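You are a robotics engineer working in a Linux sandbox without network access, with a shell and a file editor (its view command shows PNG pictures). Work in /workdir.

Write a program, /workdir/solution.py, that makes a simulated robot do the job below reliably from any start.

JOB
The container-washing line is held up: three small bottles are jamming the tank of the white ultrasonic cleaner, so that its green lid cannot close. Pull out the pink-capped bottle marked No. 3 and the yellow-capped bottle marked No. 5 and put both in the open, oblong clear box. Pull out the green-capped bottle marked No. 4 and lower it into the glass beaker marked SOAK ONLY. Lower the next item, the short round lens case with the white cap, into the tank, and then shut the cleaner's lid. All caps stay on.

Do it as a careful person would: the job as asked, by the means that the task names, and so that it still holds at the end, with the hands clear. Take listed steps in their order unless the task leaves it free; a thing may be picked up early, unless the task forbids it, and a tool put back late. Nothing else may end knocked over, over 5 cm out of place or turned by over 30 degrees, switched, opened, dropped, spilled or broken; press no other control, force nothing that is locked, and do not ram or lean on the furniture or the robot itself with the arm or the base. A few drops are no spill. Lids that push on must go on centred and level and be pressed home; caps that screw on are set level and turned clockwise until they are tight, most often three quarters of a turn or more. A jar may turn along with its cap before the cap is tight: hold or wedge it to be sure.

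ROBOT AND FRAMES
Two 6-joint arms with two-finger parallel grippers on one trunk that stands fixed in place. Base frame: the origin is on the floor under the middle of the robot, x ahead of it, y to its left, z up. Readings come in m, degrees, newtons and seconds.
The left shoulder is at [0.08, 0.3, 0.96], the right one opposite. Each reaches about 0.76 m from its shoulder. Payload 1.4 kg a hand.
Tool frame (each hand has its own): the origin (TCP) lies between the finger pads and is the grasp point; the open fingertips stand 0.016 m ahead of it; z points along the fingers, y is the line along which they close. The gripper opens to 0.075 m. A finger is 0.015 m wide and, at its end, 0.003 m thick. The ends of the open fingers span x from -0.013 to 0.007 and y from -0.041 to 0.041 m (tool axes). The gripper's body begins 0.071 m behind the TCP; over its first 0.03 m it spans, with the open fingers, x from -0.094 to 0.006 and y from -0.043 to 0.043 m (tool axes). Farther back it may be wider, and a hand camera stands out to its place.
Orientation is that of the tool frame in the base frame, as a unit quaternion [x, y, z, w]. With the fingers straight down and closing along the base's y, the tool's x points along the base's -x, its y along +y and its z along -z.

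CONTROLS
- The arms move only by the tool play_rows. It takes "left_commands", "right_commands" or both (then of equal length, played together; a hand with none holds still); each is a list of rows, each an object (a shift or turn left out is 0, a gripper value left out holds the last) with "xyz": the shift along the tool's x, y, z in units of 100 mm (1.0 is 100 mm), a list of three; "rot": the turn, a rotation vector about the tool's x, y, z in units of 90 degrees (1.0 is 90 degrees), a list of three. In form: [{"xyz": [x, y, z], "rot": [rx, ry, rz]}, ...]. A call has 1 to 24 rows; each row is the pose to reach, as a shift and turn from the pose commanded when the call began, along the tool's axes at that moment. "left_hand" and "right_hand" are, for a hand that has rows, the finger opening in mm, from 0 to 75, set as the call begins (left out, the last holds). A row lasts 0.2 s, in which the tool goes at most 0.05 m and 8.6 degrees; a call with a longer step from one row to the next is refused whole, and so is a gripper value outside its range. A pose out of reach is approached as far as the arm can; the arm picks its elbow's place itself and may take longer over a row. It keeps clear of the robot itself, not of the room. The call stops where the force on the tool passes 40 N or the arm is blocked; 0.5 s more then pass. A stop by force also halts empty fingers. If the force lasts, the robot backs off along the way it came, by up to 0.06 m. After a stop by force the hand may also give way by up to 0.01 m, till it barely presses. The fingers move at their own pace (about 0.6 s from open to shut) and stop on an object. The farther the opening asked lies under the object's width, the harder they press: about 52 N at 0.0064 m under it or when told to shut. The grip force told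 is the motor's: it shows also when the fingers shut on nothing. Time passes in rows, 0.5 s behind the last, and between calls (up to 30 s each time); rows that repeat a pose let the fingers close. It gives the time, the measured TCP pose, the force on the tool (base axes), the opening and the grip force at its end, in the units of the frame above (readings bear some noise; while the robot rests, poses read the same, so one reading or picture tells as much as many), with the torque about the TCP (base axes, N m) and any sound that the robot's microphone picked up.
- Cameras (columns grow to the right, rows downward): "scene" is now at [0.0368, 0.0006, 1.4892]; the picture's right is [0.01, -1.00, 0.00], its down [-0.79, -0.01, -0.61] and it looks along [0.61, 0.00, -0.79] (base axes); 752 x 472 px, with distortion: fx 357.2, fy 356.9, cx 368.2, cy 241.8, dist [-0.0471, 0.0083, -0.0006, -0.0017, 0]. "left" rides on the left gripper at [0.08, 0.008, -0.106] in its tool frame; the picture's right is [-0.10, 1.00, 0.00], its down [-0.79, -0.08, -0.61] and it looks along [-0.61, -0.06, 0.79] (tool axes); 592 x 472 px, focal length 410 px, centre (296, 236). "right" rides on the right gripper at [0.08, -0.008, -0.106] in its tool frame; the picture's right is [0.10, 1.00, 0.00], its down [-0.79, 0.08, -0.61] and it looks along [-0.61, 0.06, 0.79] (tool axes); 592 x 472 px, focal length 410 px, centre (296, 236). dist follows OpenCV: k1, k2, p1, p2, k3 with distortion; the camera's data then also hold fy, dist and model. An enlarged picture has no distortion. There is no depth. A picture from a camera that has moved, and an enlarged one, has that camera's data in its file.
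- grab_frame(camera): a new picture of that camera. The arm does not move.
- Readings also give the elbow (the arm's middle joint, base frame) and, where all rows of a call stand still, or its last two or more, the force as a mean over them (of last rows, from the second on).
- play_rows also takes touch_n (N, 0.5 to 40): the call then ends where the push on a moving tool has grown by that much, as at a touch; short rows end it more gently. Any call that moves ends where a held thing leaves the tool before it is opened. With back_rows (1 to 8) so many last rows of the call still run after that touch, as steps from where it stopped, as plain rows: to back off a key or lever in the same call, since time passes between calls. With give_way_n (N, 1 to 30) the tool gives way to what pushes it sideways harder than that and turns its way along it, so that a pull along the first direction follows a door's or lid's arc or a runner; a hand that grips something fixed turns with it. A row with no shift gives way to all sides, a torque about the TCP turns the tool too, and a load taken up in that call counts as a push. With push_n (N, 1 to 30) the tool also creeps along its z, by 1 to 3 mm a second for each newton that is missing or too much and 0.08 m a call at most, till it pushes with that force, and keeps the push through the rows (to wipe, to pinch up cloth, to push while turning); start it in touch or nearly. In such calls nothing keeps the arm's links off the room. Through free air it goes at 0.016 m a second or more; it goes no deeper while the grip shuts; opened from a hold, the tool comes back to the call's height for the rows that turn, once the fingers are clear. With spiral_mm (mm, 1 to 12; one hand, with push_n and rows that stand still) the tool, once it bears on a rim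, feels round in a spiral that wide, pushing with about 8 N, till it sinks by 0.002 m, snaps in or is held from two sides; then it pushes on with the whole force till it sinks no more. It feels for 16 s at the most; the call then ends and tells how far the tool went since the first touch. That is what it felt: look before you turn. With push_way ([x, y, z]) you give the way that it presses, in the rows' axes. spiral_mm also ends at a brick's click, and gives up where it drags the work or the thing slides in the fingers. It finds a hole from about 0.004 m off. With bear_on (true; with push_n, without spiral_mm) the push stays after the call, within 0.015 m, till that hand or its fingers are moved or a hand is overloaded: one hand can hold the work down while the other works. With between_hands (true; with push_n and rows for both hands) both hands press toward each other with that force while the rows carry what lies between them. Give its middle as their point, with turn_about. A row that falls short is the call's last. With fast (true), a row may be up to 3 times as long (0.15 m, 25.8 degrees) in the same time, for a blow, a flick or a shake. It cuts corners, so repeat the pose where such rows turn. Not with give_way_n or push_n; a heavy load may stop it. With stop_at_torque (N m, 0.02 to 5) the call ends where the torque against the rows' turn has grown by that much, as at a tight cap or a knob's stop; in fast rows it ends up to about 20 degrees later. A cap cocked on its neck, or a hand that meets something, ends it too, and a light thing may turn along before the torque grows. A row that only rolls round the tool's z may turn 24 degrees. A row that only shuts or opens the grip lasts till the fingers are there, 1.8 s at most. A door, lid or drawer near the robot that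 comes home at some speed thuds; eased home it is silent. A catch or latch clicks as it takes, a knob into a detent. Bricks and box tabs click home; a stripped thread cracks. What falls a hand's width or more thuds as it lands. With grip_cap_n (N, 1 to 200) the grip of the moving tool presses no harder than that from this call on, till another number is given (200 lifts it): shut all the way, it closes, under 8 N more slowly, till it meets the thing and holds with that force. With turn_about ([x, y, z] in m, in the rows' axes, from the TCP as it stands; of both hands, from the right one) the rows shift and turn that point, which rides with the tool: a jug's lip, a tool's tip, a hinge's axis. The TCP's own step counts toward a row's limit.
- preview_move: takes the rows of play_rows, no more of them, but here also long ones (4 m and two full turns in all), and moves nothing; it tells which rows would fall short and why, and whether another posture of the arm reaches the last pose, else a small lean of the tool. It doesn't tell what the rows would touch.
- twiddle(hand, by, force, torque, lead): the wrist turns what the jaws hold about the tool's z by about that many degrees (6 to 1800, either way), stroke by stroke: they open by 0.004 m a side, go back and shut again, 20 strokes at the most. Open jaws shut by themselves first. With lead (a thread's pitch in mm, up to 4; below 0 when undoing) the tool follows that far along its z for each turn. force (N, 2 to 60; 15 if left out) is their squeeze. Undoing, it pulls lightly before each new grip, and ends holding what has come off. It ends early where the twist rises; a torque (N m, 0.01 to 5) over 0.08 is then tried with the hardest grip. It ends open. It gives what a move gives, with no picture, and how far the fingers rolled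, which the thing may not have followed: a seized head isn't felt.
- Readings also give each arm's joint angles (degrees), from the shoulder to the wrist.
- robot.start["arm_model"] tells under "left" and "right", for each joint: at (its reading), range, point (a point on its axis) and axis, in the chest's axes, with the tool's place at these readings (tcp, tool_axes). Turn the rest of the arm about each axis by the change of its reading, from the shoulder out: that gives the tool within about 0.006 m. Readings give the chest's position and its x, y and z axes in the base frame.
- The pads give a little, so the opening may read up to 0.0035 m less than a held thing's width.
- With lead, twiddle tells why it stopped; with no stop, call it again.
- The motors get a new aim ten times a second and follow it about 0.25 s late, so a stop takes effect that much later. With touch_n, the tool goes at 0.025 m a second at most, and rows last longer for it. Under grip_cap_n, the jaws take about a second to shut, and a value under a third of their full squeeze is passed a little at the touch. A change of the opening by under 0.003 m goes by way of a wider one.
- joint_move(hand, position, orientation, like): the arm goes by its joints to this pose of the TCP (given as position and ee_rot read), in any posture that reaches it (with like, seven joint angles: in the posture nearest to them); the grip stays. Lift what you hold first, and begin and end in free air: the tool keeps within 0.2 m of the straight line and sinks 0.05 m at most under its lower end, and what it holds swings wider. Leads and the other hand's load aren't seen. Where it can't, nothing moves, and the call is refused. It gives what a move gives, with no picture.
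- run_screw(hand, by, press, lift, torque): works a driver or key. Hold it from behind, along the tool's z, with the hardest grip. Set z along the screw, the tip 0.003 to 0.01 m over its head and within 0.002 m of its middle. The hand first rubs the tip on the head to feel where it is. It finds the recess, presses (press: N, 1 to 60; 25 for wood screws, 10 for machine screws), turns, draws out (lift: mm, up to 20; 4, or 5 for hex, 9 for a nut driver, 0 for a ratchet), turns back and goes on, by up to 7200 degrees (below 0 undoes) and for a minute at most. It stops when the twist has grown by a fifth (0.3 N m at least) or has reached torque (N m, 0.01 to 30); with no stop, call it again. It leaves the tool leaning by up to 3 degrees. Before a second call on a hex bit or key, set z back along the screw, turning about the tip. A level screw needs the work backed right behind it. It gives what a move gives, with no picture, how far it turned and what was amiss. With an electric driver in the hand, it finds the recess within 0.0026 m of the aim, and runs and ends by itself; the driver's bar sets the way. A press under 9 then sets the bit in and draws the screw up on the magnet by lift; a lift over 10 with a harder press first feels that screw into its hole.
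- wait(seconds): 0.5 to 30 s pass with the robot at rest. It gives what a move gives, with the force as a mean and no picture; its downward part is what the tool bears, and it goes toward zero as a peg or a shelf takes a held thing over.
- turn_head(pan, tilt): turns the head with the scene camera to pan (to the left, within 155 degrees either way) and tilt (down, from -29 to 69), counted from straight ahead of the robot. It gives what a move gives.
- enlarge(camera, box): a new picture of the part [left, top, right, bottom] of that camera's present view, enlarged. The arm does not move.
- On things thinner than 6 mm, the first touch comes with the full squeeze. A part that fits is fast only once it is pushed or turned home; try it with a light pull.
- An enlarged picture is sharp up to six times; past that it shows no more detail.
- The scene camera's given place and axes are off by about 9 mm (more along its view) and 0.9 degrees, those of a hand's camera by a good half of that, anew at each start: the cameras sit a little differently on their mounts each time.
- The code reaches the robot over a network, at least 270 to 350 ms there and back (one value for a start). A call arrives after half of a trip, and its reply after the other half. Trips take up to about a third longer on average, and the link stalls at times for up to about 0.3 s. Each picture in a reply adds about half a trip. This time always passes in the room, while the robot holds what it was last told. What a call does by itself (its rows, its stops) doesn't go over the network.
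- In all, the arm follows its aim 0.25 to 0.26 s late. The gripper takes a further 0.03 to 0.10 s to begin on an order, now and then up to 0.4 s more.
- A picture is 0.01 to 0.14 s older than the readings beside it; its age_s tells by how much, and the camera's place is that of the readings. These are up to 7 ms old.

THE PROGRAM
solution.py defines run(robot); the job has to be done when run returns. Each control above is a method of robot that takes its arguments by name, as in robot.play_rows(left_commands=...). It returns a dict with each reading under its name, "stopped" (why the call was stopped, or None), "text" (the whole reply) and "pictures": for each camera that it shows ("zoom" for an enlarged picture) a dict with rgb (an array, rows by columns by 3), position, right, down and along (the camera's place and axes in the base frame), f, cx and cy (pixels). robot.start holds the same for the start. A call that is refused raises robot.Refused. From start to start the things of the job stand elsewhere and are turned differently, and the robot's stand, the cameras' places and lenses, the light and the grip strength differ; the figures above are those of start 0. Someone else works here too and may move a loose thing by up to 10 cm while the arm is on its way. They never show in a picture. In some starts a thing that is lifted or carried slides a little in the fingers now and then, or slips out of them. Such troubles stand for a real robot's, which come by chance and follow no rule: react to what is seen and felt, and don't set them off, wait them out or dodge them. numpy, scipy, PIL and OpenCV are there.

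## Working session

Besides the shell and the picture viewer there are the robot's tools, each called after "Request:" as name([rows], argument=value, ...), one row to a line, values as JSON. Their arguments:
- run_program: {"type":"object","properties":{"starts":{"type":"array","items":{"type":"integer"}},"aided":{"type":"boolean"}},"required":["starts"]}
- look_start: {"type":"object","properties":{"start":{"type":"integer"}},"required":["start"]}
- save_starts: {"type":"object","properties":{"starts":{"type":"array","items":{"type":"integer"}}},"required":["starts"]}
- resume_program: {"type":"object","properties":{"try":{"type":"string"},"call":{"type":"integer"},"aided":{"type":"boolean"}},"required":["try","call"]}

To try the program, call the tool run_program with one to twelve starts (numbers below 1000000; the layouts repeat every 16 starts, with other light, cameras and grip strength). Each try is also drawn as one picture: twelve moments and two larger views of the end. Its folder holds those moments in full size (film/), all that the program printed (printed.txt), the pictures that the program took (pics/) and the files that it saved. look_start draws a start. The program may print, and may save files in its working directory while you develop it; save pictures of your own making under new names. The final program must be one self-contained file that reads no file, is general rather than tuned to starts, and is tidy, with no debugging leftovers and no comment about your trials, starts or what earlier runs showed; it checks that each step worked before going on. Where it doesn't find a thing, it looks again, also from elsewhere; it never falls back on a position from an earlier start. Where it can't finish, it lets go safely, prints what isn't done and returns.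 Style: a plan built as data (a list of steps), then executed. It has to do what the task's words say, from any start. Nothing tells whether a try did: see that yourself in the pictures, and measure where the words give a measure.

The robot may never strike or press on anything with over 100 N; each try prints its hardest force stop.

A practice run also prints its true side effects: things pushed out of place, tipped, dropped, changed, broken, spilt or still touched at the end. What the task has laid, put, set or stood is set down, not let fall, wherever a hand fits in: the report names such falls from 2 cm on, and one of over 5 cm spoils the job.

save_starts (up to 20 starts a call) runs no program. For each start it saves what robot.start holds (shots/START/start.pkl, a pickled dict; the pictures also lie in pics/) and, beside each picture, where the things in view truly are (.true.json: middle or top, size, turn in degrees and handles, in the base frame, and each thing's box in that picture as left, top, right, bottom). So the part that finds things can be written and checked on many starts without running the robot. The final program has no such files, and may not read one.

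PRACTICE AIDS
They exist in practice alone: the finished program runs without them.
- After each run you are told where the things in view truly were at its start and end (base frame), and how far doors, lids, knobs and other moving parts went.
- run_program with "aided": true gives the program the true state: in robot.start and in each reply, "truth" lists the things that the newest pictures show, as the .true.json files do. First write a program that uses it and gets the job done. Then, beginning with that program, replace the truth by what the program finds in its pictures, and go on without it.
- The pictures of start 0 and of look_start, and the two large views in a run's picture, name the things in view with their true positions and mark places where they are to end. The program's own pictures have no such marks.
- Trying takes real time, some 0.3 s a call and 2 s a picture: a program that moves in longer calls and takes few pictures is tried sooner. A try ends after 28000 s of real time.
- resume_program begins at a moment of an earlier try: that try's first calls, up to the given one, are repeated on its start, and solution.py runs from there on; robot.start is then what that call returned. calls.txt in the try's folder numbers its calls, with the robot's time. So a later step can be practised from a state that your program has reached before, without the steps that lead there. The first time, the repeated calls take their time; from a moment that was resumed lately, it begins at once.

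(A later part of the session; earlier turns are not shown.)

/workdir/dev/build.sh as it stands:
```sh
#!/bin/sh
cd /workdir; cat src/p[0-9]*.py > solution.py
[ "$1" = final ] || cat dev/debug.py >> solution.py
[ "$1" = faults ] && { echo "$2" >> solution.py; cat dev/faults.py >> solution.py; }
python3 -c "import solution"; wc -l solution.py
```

```bash
cd /workdir && tail -14 runs/038_start378007/trace.txt | cut -c1-170; grep -n "^18[0-9] \|^17[5-9] " runs/038_start378007/calls.txt | tr '\n' ';'; echo; for f in runs/03[578]*/trace.txt; do echo $(echo $f | cut -d/ -f2) $(grep -B3 " bear " $f | grep -v "PRINT\|correct" | tail -3 | sed 's/yaw.*err/err/; s/call.*//; s/aim-read.*//' | cut -c1-90); done | cut -c1-230
```

```text
 302.8   correct right v94 q0.77 [6.6 8.8 1.1] [-1.1 -0.4  0.8] off [ 15.  -1. -10.] [-1.1  2.7 -4. ]
 305.7   go right [ 0.591 -0.011  1.067] yaw 0 pitch 88 err [1.2 0.  0.4] w 0.0657 call 168
 305.7   correct right v95 q0.81 [ 0.  -0.7 -1.9] [0. 0. 0.] off [ 15.  -1. -12.] [-1.1  2.7 -4. ]
 308.3   go right [ 0.631 -0.011  1.065] yaw 0 pitch 88 err [-0.2  0.6  1. ] w 0.0657 call 170
 308.3   correct right v96 q0.76 [-1.  -0.2 -1.6] [0. 0. 0.] off [ 14.  -2. -13.] [-1.1  2.7 -3.9]
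 311.6   go right [ 0.661 -0.011  1.064] yaw 0 pitch 88 err [0.3 0.2 0.4] w 0.0657 call 172
 329.1   go right [ 0.528 -0.012  0.947] yaw 0 pitch 53 err [4.2 4.9 6.7] w 0.044 call 176
 345.5 SOUND heard: thud
 349.7   bear right [ 0.5292 -0.0063  0.9251] aim-read [  0.3  -5.8 -22. ] [-1.4, 1.3, 7.1] call 181
 349.7 PRINT lid before release [-0.0] v 98 force [-1.4, 1.3, 7.1]
 355.7   go right [ 0.493 -0.009  0.923] yaw 1 pitch 53 err [-1.9 -1.1 -2.6] w 0.0658 call 185
 363.9   go right [ 0.27 -0.42  1.  ] yaw -25 pitch 25 err [-1.5 -1.  -3.2] w 0.0658 call 187
 363.9 find cleaner True v99 q0.75 [ 0.6059 -0.0111  0.8   ] err [5.0, -1.0, 0.0] tilt 0/0 lid -0.5 0.2s
 363.9 PRINT The job is done.
175:175 326.6 s play_rows;176:176 329.1 s play_rows;177:177 333.2 s play_rows;178:178 337.2 s play_rows;179:179 341.4 s play_rows;180:180 345.5 s play_rows;181:181 349.7 s play_rows;182:182 350.0 s grab_frame;183:183 350.5 s enlarge;184:184 353.0 s play_rows;185:185 355.7 s play_rows;186:186 361.4 s play_rows;187:187 363.9 s play_rows;188:188 364.3 s enlarge;
035_start107016 301.2 go right [ 0.704 -0.062 1.064] err [ 0.8 -0.8 0.8] w 0.0662 318.7 go right [ 0.57 -0.062 0.947] err [3. 3.6 7.4] w 0.0439 338.9 bear right [ 0.5705 -0.0581 0.9235]
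035_start30013 300.9 go right [ 0.699 -0.07 1.064] err [ 0.3 -0.9 0.6] w 0.0661 318.2 go right [ 0.566 -0.068 0.947] err [6.7 2.6 8.3] w 0.0435 338.5 bear right [ 0.5695 -0.0654 0.9245]
035_start41006 289.8 go right [ 0.702 -0.008 1.064] err [ 0.4 -0.3 1.3] w 0.0662 306.9 go right [ 0.569 -0.009 0.947] err [ 0.7 2.6 10.7] w 0.0435 323.0 bear right [ 0.566 -0.0063 0.9264]
035_start52011 323.1 go right [ 0.695 -0.013 1.064] err [-0. -0.6 1.2] w 0.0657 340.3 go right [ 0.562 -0.012 0.947] err [-0.9 2.4 3.9] w 0.0438 356.5 bear right [ 0.5587 -0.0095 0.9277]
035_start63007 293.8 go left [0.706 0.029 1.064] err [-1. 0.4 -0.2] w 0.0661 310.9 go left [0.572 0.03 0.947] err [ 2.7 -4.3 9.5] w 0.0437 331.0 bear left [0.5717 0.0257 0.9244]
035_start74003 318.8 go left [0.708 0.039 1.064] err [0.7 1. 1.3] w 0.066 336.1 go left [0.574 0.039 0.947] err [ 5.9 -2.6 7.7] w 0.0433 356.6 bear left [0.5778 0.0361 0.9279]
035_start85010 304.1 go right [ 0.697 -0.064 1.064] err [-0.2 0.7 1. ] w 0.0667 321.4 go right [ 0.563 -0.062 0.947] err [1.4 1.3 4.3] w 0.0435 337.4 bear right [ 0.5628 -0.06 0.9277]
035_start96005 316.8 go right [ 0.57 -0.062 0.947] err [0.4 2.1 4. ] w 0.0437 328.9 SOUND heard: thud 332.9 bear right [ 0.5692 -0.0601 0.9284]
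037_start206013 330.8 go right [ 0.706 -0.051 1.064] err [-1. -0.5 2.3] w 0.0665 347.9 go right [ 0.572 -0.052 0.947] err [3. 3.8 6.1] w 0.0437 368.1 bear right [ 0.5728 -0.0474 0.9239]
037_start228011 362.6 go right [ 0.576 -0.004 0.947] err [3.4 2.2 7.8] w 0.0437 378.9 SOUND heard: thud 382.9 bear right [ 0.5768 -0.0019 0.9288]
038_start228011 313.8 go right [ 0.709 -0.005 1.064] err [ 0.3 -0.8 1.4] w 0.0658 330.9 go right [ 0.576 -0.005 0.947] err [3.1 2.2 9.8] w 0.0439 351.1 bear right [ 0.5758 -0.0021 0.9271]
038_start300002 316.9 go right [ 0.7 -0.056 1.064] err [-0.1 -1.2 0.7] w 0.0658 334.2 go right [ 0.566 -0.055 0.947] err [2.7 2.3 5.7] w 0.0439 350.8 bear right [ 0.5666 -0.0523 0.928 ]
038_start311013 281.9 go right [ 0.715 -0.056 1.064] err [0. 0.5 0.2] w 0.0659 298.7 go right [ 0.581 -0.056 0.947] err [-0.9 1.1 3.6] w 0.0436 314.8 bear right [ 0.5788 -0.0552 0.9279]
038_start322008 329.9 go right [ 0.709 -0.055 1.064] err [ 0.2 -1.3 0.7] w 0.0658 347.2 go right [ 0.576 -0.055 0.947] err [3.4 3.5 5.3] w 0.0438 367.6 bear right [ 0.5768 -0.051 0.9242]
038_start333005 302.8 go right [ 0.7 -0.063 1.064] err [1. 0.4 1.2] w 0.0661 319.9 go right [ 0.566 -0.061 0.947] err [4.5 3.2 6.3] w 0.0436 340.3 bear right [ 0.5688 -0.0584 0.9228]
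038_start344011 295.5 go right [ 0.719 -0.013 1.064] err [-0.7 -0. 0.5] w 0.066 313.0 go right [ 0.586 -0.012 0.947] err [2.2 2.4 6.6] w 0.0436 329.2 bear right [ 0.5851 -0.0098 0.9276]
038_start366001 323.7 go left [0.654 0.044 1.064] err [ 0.7 -0.3 1.2] w 0.0656 340.9 go left [0.52 0.042 0.947] err [-1.8 1.4 1.6] w 0.0442 357.2 bear left [0.5175 0.0434 0.928 ]
038_start378007 329.1 go right [ 0.528 -0.012 0.947] err [4.2 4.9 6.7] w 0.044 345.5 SOUND heard: thud 349.7 bear right [ 0.5292 -0.0063 0.9251]
```

```bash
cd /workdir && dev/build.sh final && mkdir -p old/src_v2f && cp src/*.py old/src_v2f/ && md5sum solution.py && grep -n "truth\|open(\|pickle\|_say\|import " solution.py; awk 'length>125' solution.py | wc -l; python3 -m pyflakes solution.py 2>/dev/null | head
```

```text
1547 solution.py
1592d37294560b3f50875b2f3a66e156  solution.py
7:import itertools
8:from collections import namedtuple
10:import cv2
11:import numpy as np
12:from scipy.spatial.transform import Rotation
0
```

Request:
run_program(starts=[500000,512001,524002,536003,548004,562005,574006,586007,598008,612009,624010,636011])

```text
start 500000: the program ran to its end; ended at 347 s after 185 calls; force stops 0; side effects: none; picture: runs/039_start500000/film.png
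truly, at the start (base frame, m): travel bottle middle [0.6, 0.088, 0.902], turned -90.0 degrees; travel box middle [0.493, 0.336, 0.83], turned 35.0 degrees; travel bottle middle [0.6, 0.04, 0.902], turned -90.0 degrees; travel bottle middle [0.6, -0.008, 0.902], turned -90.0 degrees; soaking beaker middle [0.588, -0.207, 0.847], turned 70.0 degrees; ultrasonic cleaner middle [0.602, 0.04, 0.859], turned -90.0 degrees; ultrasonic cleaner lid middle [0.667, 0.04, 0.99], turned to 88.0 degrees (shut 0.0, open 105.0); dial middle [0.47, -0.33, 0.848], turned to 0.0 degrees (shut 0.0, open 355.0); kitchen timer middle [0.47, -0.33, 0.817], turned -90.0 degrees; ultrasonic cleaner time key middle [0.532, 0.084, 0.853], slid to -0.0 (shut 0.0, open 0.002); sponge middle [0.47, 0.54, 0.816]; lens case cap middle [0.44, -0.04, 0.833], turned -90.0 degrees; travel bottle cap middle [0.6, 0.088, 0.935], turned -90.0 degrees; kitchen roll middle [0.7, -0.33, 0.915], turned -90.0 degrees; spray bottle trigger middle [0.663, 0.42, 1.025], turned to -0.0 degrees (shut 0.0, open 20.0); ultrasonic cleaner start key middle [0.532, -0.004, 0.853], slid to -0.0 (shut 0.0, open 0.002)
truly, at the end (base frame, m): travel bottle middle [0.516, 0.349, 0.844], turned -19.0 degrees; travel box middle [0.493, 0.336, 0.83], turned 35.0 degrees; travel bottle middle [0.472, 0.316, 0.844], turned -20.0 degrees; soaking beaker middle [0.588, -0.207, 0.847], turned 70.0 degrees; ultrasonic cleaner middle [0.602, 0.04, 0.859], turned -90.0 degrees; ultrasonic cleaner lid middle [0.6, 0.04, 0.924], turned to -0.0 degrees (shut 0.0, open 105.0); travel bottle cap middle [0.472, 0.316, 0.877], turned -20.0 degrees; dial middle [0.47, -0.33, 0.848], turned to 0.0 degrees (shut 0.0, open 355.0); kitchen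 timer middle [0.47, -0.33, 0.817], turned -90.0 degrees; travel bottle cap middle [0.516, 0.349, 0.877], turned -19.0 degrees; sponge middle [0.47, 0.54, 0.816]; travel bottle cap middle [0.588, -0.206, 0.877], turned -105.0 degrees; spray bottle trigger middle [0.663, 0.42, 1.025], turned to -0.0 degrees (shut 0.0, open 20.0); spray bottle middle [0.7, 0.42, 0.935], turned 0.0 degrees; kitchen roll middle [0.7, -0.33, 0.915], turned -90.0 degrees
truly, parts that move: ultrasonic cleaner lid turns from 0 (shut) to 105 (open) degrees: 88 at the start, -0 to 88 on the way, -0 at the end; dial turns from 0 (shut) to 355 (open) degrees: 0 at the start, 0 to 0 on the way, 0 at the end; ultrasonic cleaner time key slides from 0 (shut) to 2 (open) mm: -0 at the start, -0 to -0 on the way, -0 at the end; spray bottle trigger turns from 0 (shut) to 20 (open) degrees: -0 at the start, -0 to -0 on the way, -0 at the end; ultrasonic cleaner start key slides from 0 (shut) to 2 (open) mm: -0 at the start, -0 to -0 on the way, -0 at the end; kitchen scale tare button slides from 0 (shut) to 2 (open) mm: -0 at the start, -0 to -0 on the way, -0 at the end; top sideboard drawer slides from 0 (shut) to 308 (open) mm: 0 at the start, 0 to 0 on the way, 0 at the end
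The job is done.

start 512001: the program ran to its end; ended at 359 s after 176 calls; force stops 0; side effects: none; picture: runs/039_start512001/film.png
truly, at the start (base frame, m): travel bottle middle [0.6, 0.088, 0.902], turned -90.0 degrees; travel box middle [0.536, 0.298, 0.83], turned -66.0 degrees; travel bottle middle [0.6, 0.04, 0.902], turned -90.0 degrees; travel bottle middle [0.6, -0.008, 0.902], turned -90.0 degrees; soaking beaker middle [0.564, -0.152, 0.847], turned 93.0 degrees; ultrasonic cleaner middle [0.602, 0.04, 0.859], turned -90.0 degrees; ultrasonic cleaner lid middle [0.667, 0.04, 0.99], turned to 88.0 degrees (shut 0.0, open 105.0); dial middle [0.47, -0.33, 0.848], turned to 0.0 degrees (shut 0.0, open 355.0); kitchen timer middle [0.47, -0.33, 0.817], turned -90.0 degrees; ultrasonic cleaner time key middle [0.532, 0.084, 0.853], slid to -0.0 (shut 0.0, open 0.002); sponge middle [0.47, 0.54, 0.816]; lens case cap middle [0.44, -0.04, 0.833], turned -90.0 degrees; travel bottle cap middle [0.6, 0.088, 0.935], turned -90.0 degrees; kitchen roll middle [0.7, -0.33, 0.915], turned -90.0 degrees; spray bottle trigger middle [0.663, 0.42, 1.025], turned to -0.0 degrees (shut 0.0, open 20.0); spray bottle middle [0.7, 0.42, 0.935], turned 0.0 degrees
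truly, at the end (base frame, m): travel bottle middle [0.543, 0.264, 0.844], turned -19.0 degrees; travel box middle [0.536, 0.298, 0.83], turned -67.0 degrees; travel bottle middle [0.52, 0.317, 0.844], turned 4.0 degrees; soaking beaker middle [0.564, -0.152, 0.847], turned 93.0 degrees; ultrasonic cleaner middle [0.602, 0.04, 0.859], turned -90.0 degrees; ultrasonic cleaner lid middle [0.6, 0.04, 0.924], turned to -0.0 degrees (shut 0.0, open 105.0); dial middle [0.47, -0.33, 0.848], turned to 0.0 degrees (shut 0.0, open 355.0); kitchen timer middle [0.47, -0.33, 0.817], turned -90.0 degrees; travel bottle cap middle [0.52, 0.317, 0.877], turned 4.0 degrees; sponge middle [0.47, 0.54, 0.816]; travel bottle cap middle [0.543, 0.264, 0.877], turned -19.0 degrees; spray bottle trigger middle [0.663, 0.42, 1.025], turned to -0.0 degrees (shut 0.0, open 20.0); travel bottle cap middle [0.562, -0.151, 0.877], turned -100.0 degrees; spray bottle middle [0.7, 0.42, 0.935], turned 0.0 degrees; kitchen scale tare button middle [0.329, 0.79, 0.769], slid to -0.0 (shut 0.0, open 0.002); ultrasonic cleaner time key middle [0.532, 0.084, 0.853], slid to -0.0 (shut 0.0, open 0.002)
truly, parts that move: ultrasonic cleaner lid turns from 0 (shut) to 105 (open) degrees: 88 at the start, -0 to 88 on the way, -0 at the end; dial turns from 0 (shut) to 355 (open) degrees: 0 at the start, 0 to 0 on the way, 0 at the end; ultrasonic cleaner time key slides from 0 (shut) to 2 (open) mm: -0 at the start, -0 to -0 on the way, -0 at the end; spray bottle trigger turns from 0 (shut) to 20 (open) degrees: -0 at the start, -0 to -0 on the way, -0 at the end; ultrasonic cleaner start key slides from 0 (shut) to 2 (open) mm: -0 at the start, -0 to -0 on the way, -0 at the end; kitchen scale tare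 button slides from 0 (shut) to 2 (open) mm: -0 at the start, -0 to -0 on the way, -0 at the end; top sideboard drawer slides from 0 (shut) to 308 (open) mm: 0 at the start, 0 to 0 on the way, 0 at the end
The job is done.

start 524002: the program ran to its end; ended at 335 s after 179 calls; force stops 0; side effects: none; picture: runs/039_start524002/film.png
truly, at the start (base frame, m): travel bottle middle [0.65, -0.012, 0.902], turned -90.0 degrees; travel box middle [0.506, 0.2, 0.83], turned -109.0 degrees; travel bottle middle [0.65, -0.06, 0.902], turned -90.0 degrees; travel bottle middle [0.65, -0.108, 0.902], turned -90.0 degrees; soaking beaker middle [0.521, -0.248, 0.847], turned 44.0 degrees; lens case middle [0.49, -0.14, 0.818], turned -90.0 degrees; ultrasonic cleaner middle [0.652, -0.06, 0.859], turned -90.0 degrees; ultrasonic cleaner lid middle [0.717, -0.06, 0.99], turned to 88.0 degrees (shut 0.0, open 105.0); dial middle [0.52, -0.43, 0.848], turned to 0.0 degrees (shut 0.0, open 355.0); kitchen timer middle [0.52, -0.43, 0.817], turned -90.0 degrees; lens case cap middle [0.49, -0.14, 0.833], turned -90.0 degrees; sponge middle [0.52, 0.44, 0.816]; ultrasonic cleaner start key middle [0.582, -0.104, 0.853], slid to -0.0 (shut 0.0, open 0.002); travel bottle cap middle [0.65, -0.108, 0.935], turned -90.0 degrees; ultrasonic cleaner time key middle [0.582, -0.016, 0.853], slid to -0.0 (shut 0.0, open 0.002); spray bottle trigger middle [0.713, 0.32, 1.025], turned to -0.0 degrees (shut 0.0, open 20.0)
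truly, at the end (base frame, m): travel bottle middle [0.514, 0.229, 0.844], turned -42.0 degrees; travel box middle [0.506, 0.2, 0.83], turned -109.0 degrees; travel bottle middle [0.495, 0.17, 0.844], turned -50.0 degrees; travel bottle middle [0.524, -0.245, 0.844], turned -121.0 degrees; soaking beaker middle [0.52, -0.248, 0.847], turned 43.0 degrees; ultrasonic cleaner middle [0.652, -0.06, 0.859], turned -90.0 degrees; ultrasonic cleaner lid middle [0.65, -0.06, 0.924], turned to -0.0 degrees (shut 0.0, open 105.0); dial middle [0.52, -0.43, 0.848], turned to 0.0 degrees (shut 0.0, open 355.0); sponge middle [0.52, 0.44, 0.816]; kitchen timer middle [0.52, -0.43, 0.817], turned -90.0 degrees; travel bottle cap middle [0.514, 0.229, 0.877], turned -42.0 degrees; travel bottle cap middle [0.524, -0.245, 0.877], turned -121.0 degrees; travel bottle cap middle [0.495, 0.17, 0.877], turned -50.0 degrees
truly, parts that move: ultrasonic cleaner lid turns from 0 (shut) to 105 (open) degrees: 88 at the start, -0 to 88 on the way, -0 at the end; dial turns from 0 (shut) to 355 (open) degrees: 0 at the start, 0 to 0 on the way, 0 at the end; ultrasonic cleaner start key slides from 0 (shut) to 2 (open) mm: -0 at the start, -0 to -0 on the way, -0 at the end; ultrasonic cleaner time key slides from 0 (shut) to 2 (open) mm: -0 at the start, -0 to -0 on the way, -0 at the end; spray bottle trigger turns from 0 (shut) to 20 (open) degrees: -0 at the start, -0 to -0 on the way, -0 at the end; top sideboard drawer slides from 0 (shut) to 308 (open) mm: 0 at the start, 0 to 0 on the way, 0 at the end
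The job is done.

start 536003: the program ran to its end; ended at 355 s after 185 calls; force stops 0; side effects: none; picture: runs/039_start536003/film.png
truly, at the start (base frame, m): travel bottle middle [0.65, 0.088, 0.902], turned -90.0 degrees; travel box middle [0.556, 0.274, 0.83], turned 14.0 degrees; travel bottle middle [0.65, 0.04, 0.902], turned -90.0 degrees; travel bottle middle [0.65, -0.008, 0.902], turned -90.0 degrees; soaking beaker middle [0.495, -0.147, 0.847], turned 76.0 degrees; ultrasonic cleaner middle [0.652, 0.04, 0.859], turned -90.0 degrees; ultrasonic cleaner lid middle [0.717, 0.04, 0.99], turned to 88.0 degrees (shut 0.0, open 105.0); dial middle [0.52, -0.33, 0.848], turned to 0.0 degrees (shut 0.0, open 355.0); kitchen timer middle [0.52, -0.33, 0.817], turned -90.0 degrees; sponge middle [0.52, 0.54, 0.816]; lens case cap middle [0.49, -0.04, 0.833], turned -90.0 degrees; ultrasonic cleaner time key middle [0.582, 0.084, 0.853], slid to -0.0 (shut 0.0, open 0.002); travel bottle cap middle [0.65, 0.088, 0.935], turned -90.0 degrees; ultrasonic cleaner start key middle [0.582, -0.004, 0.853], slid to -0.0 (shut 0.0, open 0.002); kitchen roll middle [0.75, -0.33, 0.915], turned -90.0 degrees; top sideboard drawer middle [0.561, 0.11, 0.631], slid to 0.0 (shut 0.0, open 0.308)
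truly, at the end (base frame, m): travel bottle middle [0.592, 0.279, 0.844], turned -36.0 degrees; travel box middle [0.556, 0.274, 0.83], turned 14.0 degrees; travel bottle middle [0.543, 0.265, 0.844], turned -43.0 degrees; travel bottle middle [0.503, -0.142, 0.844], turned -91.0 degrees; soaking beaker middle [0.496, -0.147, 0.847], turned 76.0 degrees; ultrasonic cleaner middle [0.652, 0.04, 0.859], turned -90.0 degrees; ultrasonic cleaner lid middle [0.65, 0.04, 0.924], turned to -0.0 degrees (shut 0.0, open 105.0); dial middle [0.52, -0.33, 0.848], turned to 0.0 degrees (shut 0.0, open 355.0); kitchen timer middle [0.52, -0.33, 0.817], turned -90.0 degrees; sponge middle [0.52, 0.54, 0.816]; travel bottle cap middle [0.543, 0.265, 0.877], turned -43.0 degrees; travel bottle cap middle [0.503, -0.142, 0.877], turned -91.0 degrees; travel bottle cap middle [0.592, 0.279, 0.877], turned -36.0 degrees; spray bottle trigger middle [0.713, 0.42, 1.025], turned to -0.0 degrees (shut 0.0, open 20.0)
truly, parts that move: ultrasonic cleaner lid turns from 0 (shut) to 105 (open) degrees: 88 at the start, -0 to 88 on the way, -0 at the end; dial turns from 0 (shut) to 355 (open) degrees: 0 at the start, 0 to 0 on the way, 0 at the end; ultrasonic cleaner time key slides from 0 (shut) to 2 (open) mm: -0 at the start, -0 to -0 on the way, -0 at the end; ultrasonic cleaner start key slides from 0 (shut) to 2 (open) mm: -0 at the start, -0 to -0 on the way, -0 at the end; top sideboard drawer slides from 0 (shut) to 308 (open) mm: 0 at the start, 0 to 0 on the way, 0 at the end; spray bottle trigger turns from 0 (shut) to 20 (open) degrees: -0 at the start, -0 to -0 on the way, -0 at the end
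The job is done.

start 548004: the program ran to its end; ended at 352 s after 183 calls; force stops 0; side effects: none; picture: runs/039_start548004/film.png
truly, at the start (base frame, m): travel bottle middle [0.6, 0.038, 0.902], turned -90.0 degrees; travel box middle [0.502, 0.19, 0.83], turned 160.0 degrees; travel bottle middle [0.6, -0.01, 0.902], turned -90.0 degrees; travel bottle middle [0.6, -0.058, 0.902], turned -90.0 degrees; soaking beaker middle [0.539, -0.266, 0.847], turned -150.0 degrees; ultrasonic cleaner middle [0.602, -0.01, 0.859], turned -90.0 degrees; ultrasonic cleaner lid middle [0.667, -0.01, 0.99], turned to 88.0 degrees (shut 0.0, open 105.0); dial middle [0.47, -0.38, 0.848], turned to 0.0 degrees (shut 0.0, open 355.0); kitchen timer middle [0.47, -0.38, 0.817], turned -90.0 degrees; sponge middle [0.47, 0.49, 0.816]; lens case cap middle [0.44, -0.09, 0.833], turned -90.0 degrees; ultrasonic cleaner start key middle [0.532, -0.054, 0.853], slid to -0.0 (shut 0.0, open 0.002); ultrasonic cleaner time key middle [0.532, 0.034, 0.853], slid to -0.0 (shut 0.0, open 0.002); spray bottle trigger middle [0.663, 0.37, 1.025], turned to -0.0 degrees (shut 0.0, open 20.0); kitchen roll middle [0.7, -0.38, 0.915], turned -90.0 degrees; spray bottle middle [0.7, 0.37, 0.935], turned 0.0 degrees
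truly, at the end (base frame, m): travel bottle middle [0.526, 0.176, 0.844], turned -25.0 degrees; travel box middle [0.502, 0.19, 0.83], turned 160.0 degrees; travel bottle middle [0.476, 0.196, 0.844], turned -37.0 degrees; travel bottle middle [0.537, -0.267, 0.844], turned -106.0 degrees; soaking beaker middle [0.539, -0.266, 0.847], turned -150.0 degrees; ultrasonic cleaner middle [0.601, -0.01, 0.859], turned -89.0 degrees; ultrasonic cleaner lid middle [0.599, -0.01, 0.924], turned to -0.0 degrees (shut 0.0, open 105.0); dial middle [0.47, -0.38, 0.848], turned to 0.0 degrees (shut 0.0, open 355.0); sponge middle [0.47, 0.49, 0.816]; kitchen timer middle [0.47, -0.38, 0.817], turned -90.0 degrees; travel bottle cap middle [0.476, 0.196, 0.877], turned -37.0 degrees; travel bottle cap middle [0.537, -0.267, 0.877], turned -106.0 degrees; travel bottle cap middle [0.526, 0.176, 0.877], turned -25.0 degrees; spray bottle trigger middle [0.663, 0.37, 1.025], turned to -0.0 degrees (shut 0.0, open 20.0)
truly, parts that move: ultrasonic cleaner lid turns from 0 (shut) to 105 (open) degrees: 88 at the start, -0 to 88 on the way, -0 at the end; dial turns from 0 (shut) to 355 (open) degrees: 0 at the start, 0 to 0 on the way, 0 at the end; ultrasonic cleaner start key slides from 0 (shut) to 2 (open) mm: -0 at the start, -0 to -0 on the way, -0 at the end; ultrasonic cleaner time key slides from 0 (shut) to 2 (open) mm: -0 at the start, -0 to -0 on the way, -0 at the end; spray bottle trigger turns from 0 (shut) to 20 (open) degrees: -0 at the start, -0 to -0 on the way, -0 at the end; top sideboard drawer slides from 0 (shut) to 308 (open) mm: 0 at the start, 0 to 0 on the way, 0 at the end; kitchen scale tare button slides from 0 (shut) to 2 (open) mm: -0 at the start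, -0 to -0 on the way, -0 at the end
The job is done.

start 562005: the program ran to its end; ended at 346 s after 180 calls; force stops 0; side effects: none; picture: runs/039_start562005/film.png
truly, at the start (base frame, m): travel bottle middle [0.65, -0.012, 0.902], turned -90.0 degrees; travel box middle [0.559, 0.214, 0.83], turned -16.0 degrees; travel bottle middle [0.65, -0.06, 0.902], turned -90.0 degrees; travel bottle middle [0.65, -0.108, 0.902], turned -90.0 degrees; soaking beaker middle [0.495, -0.259, 0.847], turned 80.0 degrees; lens case middle [0.49, -0.14, 0.818], turned -90.0 degrees; ultrasonic cleaner middle [0.652, -0.06, 0.859], turned -90.0 degrees; ultrasonic cleaner lid middle [0.717, -0.06, 0.99], turned to 88.0 degrees (shut 0.0, open 105.0); dial middle [0.52, -0.43, 0.848], turned to 0.0 degrees (shut 0.0, open 355.0); lens case cap middle [0.49, -0.14, 0.833], turned -90.0 degrees; kitchen timer middle [0.52, -0.43, 0.817], turned -90.0 degrees; sponge middle [0.52, 0.44, 0.816]; ultrasonic cleaner start key middle [0.582, -0.104, 0.853], slid to -0.0 (shut 0.0, open 0.002); travel bottle cap middle [0.65, -0.108, 0.935], turned -90.0 degrees; ultrasonic cleaner time key middle [0.582, -0.016, 0.853], slid to -0.0 (shut 0.0, open 0.002); spray bottle trigger middle [0.713, 0.32, 1.025], turned to -0.0 degrees (shut 0.0, open 20.0)
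truly, at the end (base frame, m): travel bottle middle [0.581, 0.202, 0.844], turned -36.0 degrees; travel box middle [0.559, 0.214, 0.83], turned -15.0 degrees; travel bottle middle [0.533, 0.212, 0.844], turned -51.0 degrees; travel bottle middle [0.493, -0.26, 0.844], turned -121.0 degrees; soaking beaker middle [0.495, -0.259, 0.847], turned 80.0 degrees; ultrasonic cleaner middle [0.652, -0.06, 0.859], turned -90.0 degrees; ultrasonic cleaner lid middle [0.65, -0.06, 0.924], turned to -0.0 degrees (shut 0.0, open 105.0); dial middle [0.52, -0.43, 0.848], turned to 0.0 degrees (shut 0.0, open 355.0); travel bottle cap middle [0.493, -0.26, 0.877], turned -121.0 degrees; kitchen timer middle [0.52, -0.43, 0.817], turned -90.0 degrees; sponge middle [0.52, 0.44, 0.816]; travel bottle cap middle [0.533, 0.212, 0.877], turned -51.0 degrees; travel bottle cap middle [0.581, 0.202, 0.877], turned -36.0 degrees; spray bottle trigger middle [0.713, 0.32, 1.025], turned to -0.0 degrees (shut 0.0, open 20.0)
truly, parts that move: ultrasonic cleaner lid turns from 0 (shut) to 105 (open) degrees: 88 at the start, -0 to 88 on the way, -0 at the end; dial turns from 0 (shut) to 355 (open) degrees: 0 at the start, 0 to 0 on the way, 0 at the end; ultrasonic cleaner start key slides from 0 (shut) to 2 (open) mm: -0 at the start, -0 to -0 on the way, -0 at the end; ultrasonic cleaner time key slides from 0 (shut) to 2 (open) mm: -0 at the start, -0 to -0 on the way, -0 at the end; spray bottle trigger turns from 0 (shut) to 20 (open) degrees: -0 at the start, -0 to -0 on the way, -0 at the end; top sideboard drawer slides from 0 (shut) to 308 (open) mm: 0 at the start, 0 to 0 on the way, 0 at the end
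The job is done.

start 574006: the program ran to its end; ended at 352 s after 187 calls; force stops 0; side effects: none; picture: runs/039_start574006/film.png
truly, at the start (base frame, m): travel bottle middle [0.65, 0.038, 0.902], turned -90.0 degrees; travel box middle [0.578, 0.32, 0.83], turned 56.0 degrees; travel bottle middle [0.65, -0.01, 0.902], turned -90.0 degrees; travel bottle middle [0.65, -0.058, 0.902], turned -90.0 degrees; soaking beaker middle [0.57, -0.218, 0.847], turned -41.0 degrees; ultrasonic cleaner middle [0.652, -0.01, 0.859], turned -90.0 degrees; ultrasonic cleaner lid middle [0.717, -0.01, 0.99], turned to 88.0 degrees (shut 0.0, open 105.0); dial middle [0.52, -0.38, 0.848], turned to 0.0 degrees (shut 0.0, open 355.0); kitchen timer middle [0.52, -0.38, 0.817], turned -90.0 degrees; lens case cap middle [0.49, -0.09, 0.833], turned -90.0 degrees; sponge middle [0.52, 0.49, 0.816]; ultrasonic cleaner start key middle [0.582, -0.054, 0.853], slid to -0.0 (shut 0.0, open 0.002); ultrasonic cleaner time key middle [0.582, 0.034, 0.853], slid to -0.0 (shut 0.0, open 0.002); spray bottle trigger middle [0.713, 0.37, 1.025], turned to -0.0 degrees (shut 0.0, open 20.0); travel bottle cap middle [0.65, -0.058, 0.935], turned -90.0 degrees; spray bottle middle [0.75, 0.37, 0.935], turned 0.0 degrees
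truly, at the end (base frame, m): travel bottle middle [0.598, 0.347, 0.844], turned -26.0 degrees; travel box middle [0.578, 0.32, 0.83], turned 56.0 degrees; travel bottle middle [0.568, 0.298, 0.844], turned -25.0 degrees; soaking beaker middle [0.57, -0.218, 0.847], turned -41.0 degrees; ultrasonic cleaner middle [0.652, -0.009, 0.859], turned -90.0 degrees; ultrasonic cleaner lid middle [0.65, -0.009, 0.924], turned to -0.0 degrees (shut 0.0, open 105.0); dial middle [0.52, -0.38, 0.848], turned to 0.0 degrees (shut 0.0, open 355.0); kitchen timer middle [0.52, -0.38, 0.817], turned -90.0 degrees; sponge middle [0.52, 0.49, 0.816]; travel bottle cap middle [0.568, 0.298, 0.877], turned -25.0 degrees; travel bottle cap middle [0.598, 0.347, 0.877], turned -26.0 degrees; travel bottle cap middle [0.566, -0.22, 0.877], turned -123.0 degrees
truly, parts that move: ultrasonic cleaner lid turns from 0 (shut) to 105 (open) degrees: 88 at the start, -0 to 88.1 on the way, -0 at the end; dial turns from 0 (shut) to 355 (open) degrees: 0 at the start, 0 to 0 on the way, 0 at the end; ultrasonic cleaner start key slides from 0 (shut) to 2 (open) mm: -0 at the start, -0 to -0 on the way, -0 at the end; ultrasonic cleaner time key slides from 0 (shut) to 2 (open) mm: -0 at the start, -0 to -0 on the way, -0 at the end; spray bottle trigger turns from 0 (shut) to 20 (open) degrees: -0 at the start, -0 to -0 on the way, -0 at the end; top sideboard drawer slides from 0 (shut) to 308 (open) mm: 0 at the start, 0 to 0 on the way, 0 at the end
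The job is done.

start 586007: the program ran to its end; ended at 346 s after 184 calls; force stops 0; side effects: none; picture: runs/039_start586007/film.png
truly, at the start (base frame, m): travel bottle middle [0.6, 0.038, 0.902], turned -90.0 degrees; travel box middle [0.573, 0.305, 0.83], turned -89.0 degrees; travel bottle middle [0.6, -0.01, 0.902], turned -90.0 degrees; travel bottle middle [0.6, -0.058, 0.902], turned -90.0 degrees; soaking beaker middle [0.419, -0.245, 0.847], turned -178.0 degrees; lens case middle [0.44, -0.09, 0.818], turned -90.0 degrees; ultrasonic cleaner middle [0.602, -0.01, 0.859], turned -90.0 degrees; ultrasonic cleaner lid middle [0.667, -0.01, 0.99], turned to 88.0 degrees (shut 0.0, open 105.0); dial middle [0.47, -0.38, 0.848], turned to 0.0 degrees (shut 0.0, open 355.0); kitchen timer middle [0.47, -0.38, 0.817], turned -90.0 degrees; sponge middle [0.47, 0.49, 0.816]; lens case cap middle [0.44, -0.09, 0.833], turned -90.0 degrees; ultrasonic cleaner time key middle [0.532, 0.034, 0.853], slid to -0.0 (shut 0.0, open 0.002); spray bottle trigger middle [0.663, 0.37, 1.025], turned to -0.0 degrees (shut 0.0, open 20.0); spray bottle middle [0.7, 0.37, 0.935], turned 0.0 degrees; ultrasonic cleaner start key middle [0.532, -0.054, 0.853], slid to -0.0 (shut 0.0, open 0.002)
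truly, at the end (base frame, m): travel bottle middle [0.571, 0.274, 0.844], turned -20.0 degrees; travel box middle [0.573, 0.305, 0.83], turned -89.0 degrees; travel bottle middle [0.568, 0.335, 0.844], turned -13.0 degrees; travel bottle middle [0.42, -0.244, 0.844], turned -95.0 degrees; soaking beaker middle [0.419, -0.245, 0.847], turned -178.0 degrees; ultrasonic cleaner middle [0.601, -0.01, 0.859], turned -89.0 degrees; ultrasonic cleaner lid middle [0.599, -0.01, 0.924], turned to -0.0 degrees (shut 0.0, open 105.0); travel bottle cap middle [0.42, -0.244, 0.877], turned -95.0 degrees; dial middle [0.47, -0.38, 0.848], turned to 0.0 degrees (shut 0.0, open 355.0); kitchen timer middle [0.47, -0.38, 0.817], turned -90.0 degrees; sponge middle [0.47, 0.49, 0.816]; travel bottle cap middle [0.568, 0.335, 0.877], turned -13.0 degrees; travel bottle cap middle [0.571, 0.274, 0.877], turned -20.0 degrees; spray bottle trigger middle [0.663, 0.37, 1.025], turned to -0.0 degrees (shut 0.0, open 20.0); kitchen roll middle [0.7, -0.38, 0.915], turned -90.0 degrees; large water bottle middle [0.7, 0.5, 0.956], turned -90.0 degrees
truly, parts that move: ultrasonic cleaner lid turns from 0 (shut) to 105 (open) degrees: 88 at the start, -0 to 88 on the way, -0 at the end; dial turns from 0 (shut) to 355 (open) degrees: 0 at the start, 0 to 0 on the way, 0 at the end; ultrasonic cleaner time key slides from 0 (shut) to 2 (open) mm: -0 at the start, -0 to -0 on the way, -0 at the end; spray bottle trigger turns from 0 (shut) to 20 (open) degrees: -0 at the start, -0 to -0 on the way, -0 at the end; ultrasonic cleaner start key slides from 0 (shut) to 2 (open) mm: -0 at the start, -0 to -0 on the way, -0 at the end; top sideboard drawer slides from 0 (shut) to 308 (open) mm: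 0 at the start, 0 to 0 on the way, 0 at the end
The job is done.

start 598008: the program ran to its end; ended at 349 s after 187 calls; force stops 0; side effects: none; picture: runs/039_start598008/film.png
truly, at the start (base frame, m): travel bottle middle [0.65, -0.012, 0.902], turned -90.0 degrees; travel box middle [0.548, 0.231, 0.83], turned -94.0 degrees; travel bottle middle [0.65, -0.06, 0.902], turned -90.0 degrees; travel bottle middle [0.65, -0.108, 0.902], turned -90.0 degrees; soaking beaker middle [0.629, -0.258, 0.847], turned 101.0 degrees; lens case middle [0.49, -0.14, 0.818], turned -90.0 degrees; ultrasonic cleaner middle [0.652, -0.06, 0.859], turned -90.0 degrees; ultrasonic cleaner lid middle [0.717, -0.06, 0.99], turned to 88.0 degrees (shut 0.0, open 105.0); dial middle [0.52, -0.43, 0.848], turned to 0.0 degrees (shut 0.0, open 355.0); kitchen timer middle [0.52, -0.43, 0.817], turned -90.0 degrees; lens case cap middle [0.49, -0.14, 0.833], turned -90.0 degrees; sponge middle [0.52, 0.44, 0.816]; ultrasonic cleaner start key middle [0.582, -0.104, 0.853], slid to -0.0 (shut 0.0, open 0.002); travel bottle cap middle [0.65, -0.108, 0.935], turned -90.0 degrees; ultrasonic cleaner time key middle [0.582, -0.016, 0.853], slid to -0.0 (shut 0.0, open 0.002); spray bottle trigger middle [0.713, 0.32, 1.025], turned to -0.0 degrees (shut 0.0, open 20.0)
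truly, at the end (base frame, m): travel bottle middle [0.544, 0.199, 0.844], turned -42.0 degrees; travel box middle [0.548, 0.231, 0.83], turned -94.0 degrees; travel bottle middle [0.553, 0.262, 0.844], turned -42.0 degrees; soaking beaker middle [0.629, -0.258, 0.847], turned 101.0 degrees; ultrasonic cleaner middle [0.652, -0.06, 0.859], turned -90.0 degrees; ultrasonic cleaner lid middle [0.65, -0.06, 0.924], turned to -0.0 degrees (shut 0.0, open 105.0); dial middle [0.52, -0.43, 0.848], turned to 0.0 degrees (shut 0.0, open 355.0); sponge middle [0.52, 0.44, 0.816]; kitchen timer middle [0.52, -0.43, 0.817], turned -90.0 degrees; travel bottle cap middle [0.553, 0.262, 0.877], turned -42.0 degrees; travel bottle cap middle [0.544, 0.199, 0.877], turned -42.0 degrees; travel bottle cap middle [0.627, -0.257, 0.877], turned -120.0 degrees; kitchen scale middle [0.465, 0.745, 0.759], turned -90.0 degrees
truly, parts that move: ultrasonic cleaner lid turns from 0 (shut) to 105 (open) degrees: 88 at the start, -0 to 88 on the way, -0 at the end; dial turns from 0 (shut) to 355 (open) degrees: 0 at the start, 0 to 0 on the way, 0 at the end; ultrasonic cleaner start key slides from 0 (shut) to 2 (open) mm: -0 at the start, -0 to -0 on the way, -0 at the end; ultrasonic cleaner time key slides from 0 (shut) to 2 (open) mm: -0 at the start, -0 to -0 on the way, -0 at the end; spray bottle trigger turns from 0 (shut) to 20 (open) degrees: -0 at the start, -0 to -0 on the way, -0 at the end; top sideboard drawer slides from 0 (shut) to 308 (open) mm: 0 at the start, 0 to 0 on the way, 0 at the end
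The job is done.

start 612009: the program ran to its end; ended at 369 s after 186 calls; force stops 0; side effects: none; picture: runs/039_start612009/film.png
truly, at the start (base frame, m): travel bottle middle [0.65, 0.038, 0.902], turned -90.0 degrees; travel box middle [0.573, 0.221, 0.83], turned 134.0 degrees; travel bottle middle [0.65, -0.01, 0.902], turned -90.0 degrees; travel bottle middle [0.65, -0.058, 0.902], turned -90.0 degrees; soaking beaker middle [0.597, -0.255, 0.847], turned -172.0 degrees; lens case middle [0.49, -0.09, 0.818], turned -90.0 degrees; ultrasonic cleaner middle [0.652, -0.01, 0.859], turned -90.0 degrees; ultrasonic cleaner lid middle [0.717, -0.01, 0.99], turned to 88.0 degrees (shut 0.0, open 105.0); dial middle [0.52, -0.38, 0.848], turned to 0.0 degrees (shut 0.0, open 355.0); kitchen timer middle [0.52, -0.38, 0.817], turned -90.0 degrees; lens case cap middle [0.49, -0.09, 0.833], turned -90.0 degrees; sponge middle [0.52, 0.49, 0.816]; ultrasonic cleaner start key middle [0.582, -0.054, 0.853], slid to -0.0 (shut 0.0, open 0.002); ultrasonic cleaner time key middle [0.582, 0.034, 0.853], slid to -0.0 (shut 0.0, open 0.002); travel bottle cap middle [0.65, -0.058, 0.935], turned -90.0 degrees; spray bottle trigger middle [0.713, 0.37, 1.025], turned to -0.0 degrees (shut 0.0, open 20.0)
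truly, at the end (base frame, m): travel bottle middle [0.595, 0.191, 0.844], turned -23.0 degrees; travel box middle [0.573, 0.221, 0.83], turned 134.0 degrees; travel bottle middle [0.559, 0.223, 0.844], turned -43.0 degrees; soaking beaker middle [0.597, -0.255, 0.847], turned -172.0 degrees; ultrasonic cleaner middle [0.652, -0.01, 0.859], turned -90.0 degrees; ultrasonic cleaner lid middle [0.65, -0.01, 0.924], turned to -0.0 degrees (shut 0.0, open 105.0); dial middle [0.52, -0.38, 0.848], turned to 0.0 degrees (shut 0.0, open 355.0); sponge middle [0.52, 0.49, 0.816]; kitchen timer middle [0.52, -0.38, 0.817], turned -90.0 degrees; travel bottle cap middle [0.559, 0.223, 0.877], turned -43.0 degrees; travel bottle cap middle [0.591, -0.255, 0.877], turned -105.0 degrees; travel bottle cap middle [0.595, 0.191, 0.877], turned -23.0 degrees; spray bottle trigger middle [0.713, 0.37, 1.025], turned to -0.0 degrees (shut 0.0, open 20.0)
truly, parts that move: ultrasonic cleaner lid turns from 0 (shut) to 105 (open) degrees: 88 at the start, -0 to 88 on the way, -0 at the end; dial turns from 0 (shut) to 355 (open) degrees: 0 at the start, 0 to 0 on the way, 0 at the end; ultrasonic cleaner start key slides from 0 (shut) to 2 (open) mm: -0 at the start, -0 to -0 on the way, -0 at the end; ultrasonic cleaner time key slides from 0 (shut) to 2 (open) mm: -0 at the start, -0 to -0 on the way, -0 at the end; spray bottle trigger turns from 0 (shut) to 20 (open) degrees: -0 at the start, -0 to -0 on the way, -0 at the end; top sideboard drawer slides from 0 (shut) to 308 (open) mm: 0 at the start, 0 to 0 on the way, 0 at the end
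The job is done.

start 624010: the program ran to its end; ended at 347 s after 181 calls; force stops 0; side effects: none; picture: runs/039_start624010/film.png
truly, at the start (base frame, m): travel bottle middle [0.65, 0.038, 0.902], turned -90.0 degrees; travel box middle [0.646, 0.198, 0.83], turned 4.0 degrees; travel bottle middle [0.65, -0.01, 0.902], turned -90.0 degrees; travel bottle middle [0.65, -0.058, 0.902], turned -90.0 degrees; soaking beaker middle [0.474, -0.256, 0.847], turned 56.0 degrees; lens case middle [0.49, -0.09, 0.818], turned -90.0 degrees; ultrasonic cleaner middle [0.652, -0.01, 0.859], turned -90.0 degrees; ultrasonic cleaner lid middle [0.717, -0.01, 0.99], turned to 88.0 degrees (shut 0.0, open 105.0); dial middle [0.52, -0.38, 0.848], turned to 0.0 degrees (shut 0.0, open 355.0); kitchen timer middle [0.52, -0.38, 0.817], turned -90.0 degrees; lens case cap middle [0.49, -0.09, 0.833], turned -90.0 degrees; sponge middle [0.52, 0.49, 0.816]; ultrasonic cleaner start key middle [0.582, -0.054, 0.853], slid to -0.0 (shut 0.0, open 0.002); ultrasonic cleaner time key middle [0.582, 0.034, 0.853], slid to -0.0 (shut 0.0, open 0.002); spray bottle trigger middle [0.713, 0.37, 1.025], turned to -0.0 degrees (shut 0.0, open 20.0); travel bottle cap middle [0.65, -0.058, 0.935], turned -90.0 degrees
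truly, at the end (base frame, m): travel bottle middle [0.675, 0.198, 0.844], turned -36.0 degrees; travel box middle [0.646, 0.198, 0.83], turned 4.0 degrees; travel bottle middle [0.621, 0.194, 0.844], turned -56.0 degrees; soaking beaker middle [0.474, -0.256, 0.847], turned 56.0 degrees; ultrasonic cleaner middle [0.652, -0.01, 0.859], turned -90.0 degrees; ultrasonic cleaner lid middle [0.65, -0.01, 0.924], turned to -0.0 degrees (shut 0.0, open 105.0); travel bottle cap middle [0.469, -0.255, 0.877], turned -122.0 degrees; dial middle [0.52, -0.38, 0.848], turned to 0.0 degrees (shut 0.0, open 355.0); kitchen timer middle [0.52, -0.38, 0.817], turned -90.0 degrees; sponge middle [0.52, 0.49, 0.816]; travel bottle cap middle [0.621, 0.194, 0.877], turned -56.0 degrees
truly, parts that move: ultrasonic cleaner lid turns from 0 (shut) to 105 (open) degrees: 88 at the start, -0 to 88 on the way, -0 at the end; dial turns from 0 (shut) to 355 (open) degrees: 0 at the start, 0 to 0 on the way, 0 at the end; ultrasonic cleaner start key slides from 0 (shut) to 2 (open) mm: -0 at the start, -0 to -0 on the way, -0 at the end; ultrasonic cleaner time key slides from 0 (shut) to 2 (open) mm: -0 at the start, -0 to -0 on the way, -0 at the end; spray bottle trigger turns from 0 (shut) to 20 (open) degrees: -0 at the start, -0 to -0 on the way, -0 at the end; top sideboard drawer slides from 0 (shut) to 308 (open) mm: 0 at the start, 0 to 0 on the way, 0 at the end
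The job is done.

start 636011: the program ran to its end; ended at 346 s after 183 calls; force stops 0; side effects: none; picture: runs/039_start636011/film.png
truly, at the start (base frame, m): travel bottle middle [0.65, 0.038, 0.902], turned -90.0 degrees; travel box middle [0.689, 0.256, 0.83], turned 169.0 degrees; travel bottle middle [0.65, -0.01, 0.902], turned -90.0 degrees; travel bottle middle [0.65, -0.058, 0.902], turned -90.0 degrees; soaking beaker middle [0.482, -0.194, 0.847], turned -145.0 degrees; ultrasonic cleaner middle [0.652, -0.01, 0.859], turned -90.0 degrees; ultrasonic cleaner lid middle [0.717, -0.01, 0.99], turned to 88.0 degrees (shut 0.0, open 105.0); dial middle [0.52, -0.38, 0.848], turned to 0.0 degrees (shut 0.0, open 355.0); kitchen timer middle [0.52, -0.38, 0.817], turned -90.0 degrees; lens case cap middle [0.49, -0.09, 0.833], turned -90.0 degrees; sponge middle [0.52, 0.49, 0.816]; ultrasonic cleaner start key middle [0.582, -0.054, 0.853], slid to -0.0 (shut 0.0, open 0.002); ultrasonic cleaner time key middle [0.582, 0.034, 0.853], slid to -0.0 (shut 0.0, open 0.002); spray bottle trigger middle [0.713, 0.37, 1.025], turned to -0.0 degrees (shut 0.0, open 20.0); travel bottle cap middle [0.65, -0.058, 0.935], turned -90.0 degrees; kitchen roll middle [0.75, -0.38, 0.915], turned -90.0 degrees
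truly, at the end (base frame, m): travel bottle middle [0.712, 0.245, 0.844], turned -13.0 degrees; travel box middle [0.689, 0.256, 0.83], turned 169.0 degrees; travel bottle middle [0.664, 0.255, 0.844], turned -34.0 degrees; soaking beaker middle [0.482, -0.194, 0.847], turned -145.0 degrees; ultrasonic cleaner middle [0.652, -0.01, 0.859], turned -90.0 degrees; ultrasonic cleaner lid middle [0.65, -0.01, 0.924], turned to -0.0 degrees (shut 0.0, open 105.0); dial middle [0.52, -0.38, 0.848], turned to 0.0 degrees (shut 0.0, open 355.0); sponge middle [0.52, 0.49, 0.816]; kitchen timer middle [0.52, -0.38, 0.817], turned -90.0 degrees; travel bottle cap middle [0.478, -0.197, 0.877], turned -114.0 degrees; travel bottle cap middle [0.664, 0.255, 0.877], turned -34.0 degrees
truly, parts that move: ultrasonic cleaner lid turns from 0 (shut) to 105 (open) degrees: 88 at the start, -0 to 88 on the way, -0 at the end; dial turns from 0 (shut) to 355 (open) degrees: 0 at the start, 0 to 0 on the way, 0 at the end; ultrasonic cleaner start key slides from 0 (shut) to 2 (open) mm: -0 at the start, -0 to -0 on the way, -0 at the end; ultrasonic cleaner time key slides from 0 (shut) to 2 (open) mm: -0 at the start, -0 to -0 on the way, -0 at the end; spray bottle trigger turns from 0 (shut) to 20 (open) degrees: -0 at the start, -0 to -0 on the way, -0 at the end; top sideboard drawer slides from 0 (shut) to 308 (open) mm: 0 at the start, 0 to 0 on the way, 0 at the end
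The job is done.
```

```bash
cd /workdir && python3 - <<'E'
import glob,cv2,numpy as np
tiles=[]
for d in sorted(glob.glob('runs/039_*')):
    z=sorted(glob.glob(d+'/pics/*_zoom.png'))
    pair=[cv2.resize(cv2.imread(f),(400,251),interpolation=cv2.INTER_AREA) for f in z[-2:]]
    t=np.hstack(pair); cv2.putText(t,d.split('start')[1],(4,18),0,0.6,(0,255,255),2); tiles.append(t)
cv2.imwrite('/tmp/end.png',np.vstack([np.hstack(tiles[i:i+2]) for i in range(0,12,2)]))
E
md5sum solution.py runs/039_start500000/solution.py
```

```text
1592d37294560b3f50875b2f3a66e156  solution.py
1592d37294560b3f50875b2f3a66e156  runs/039_start500000/solution.py
```

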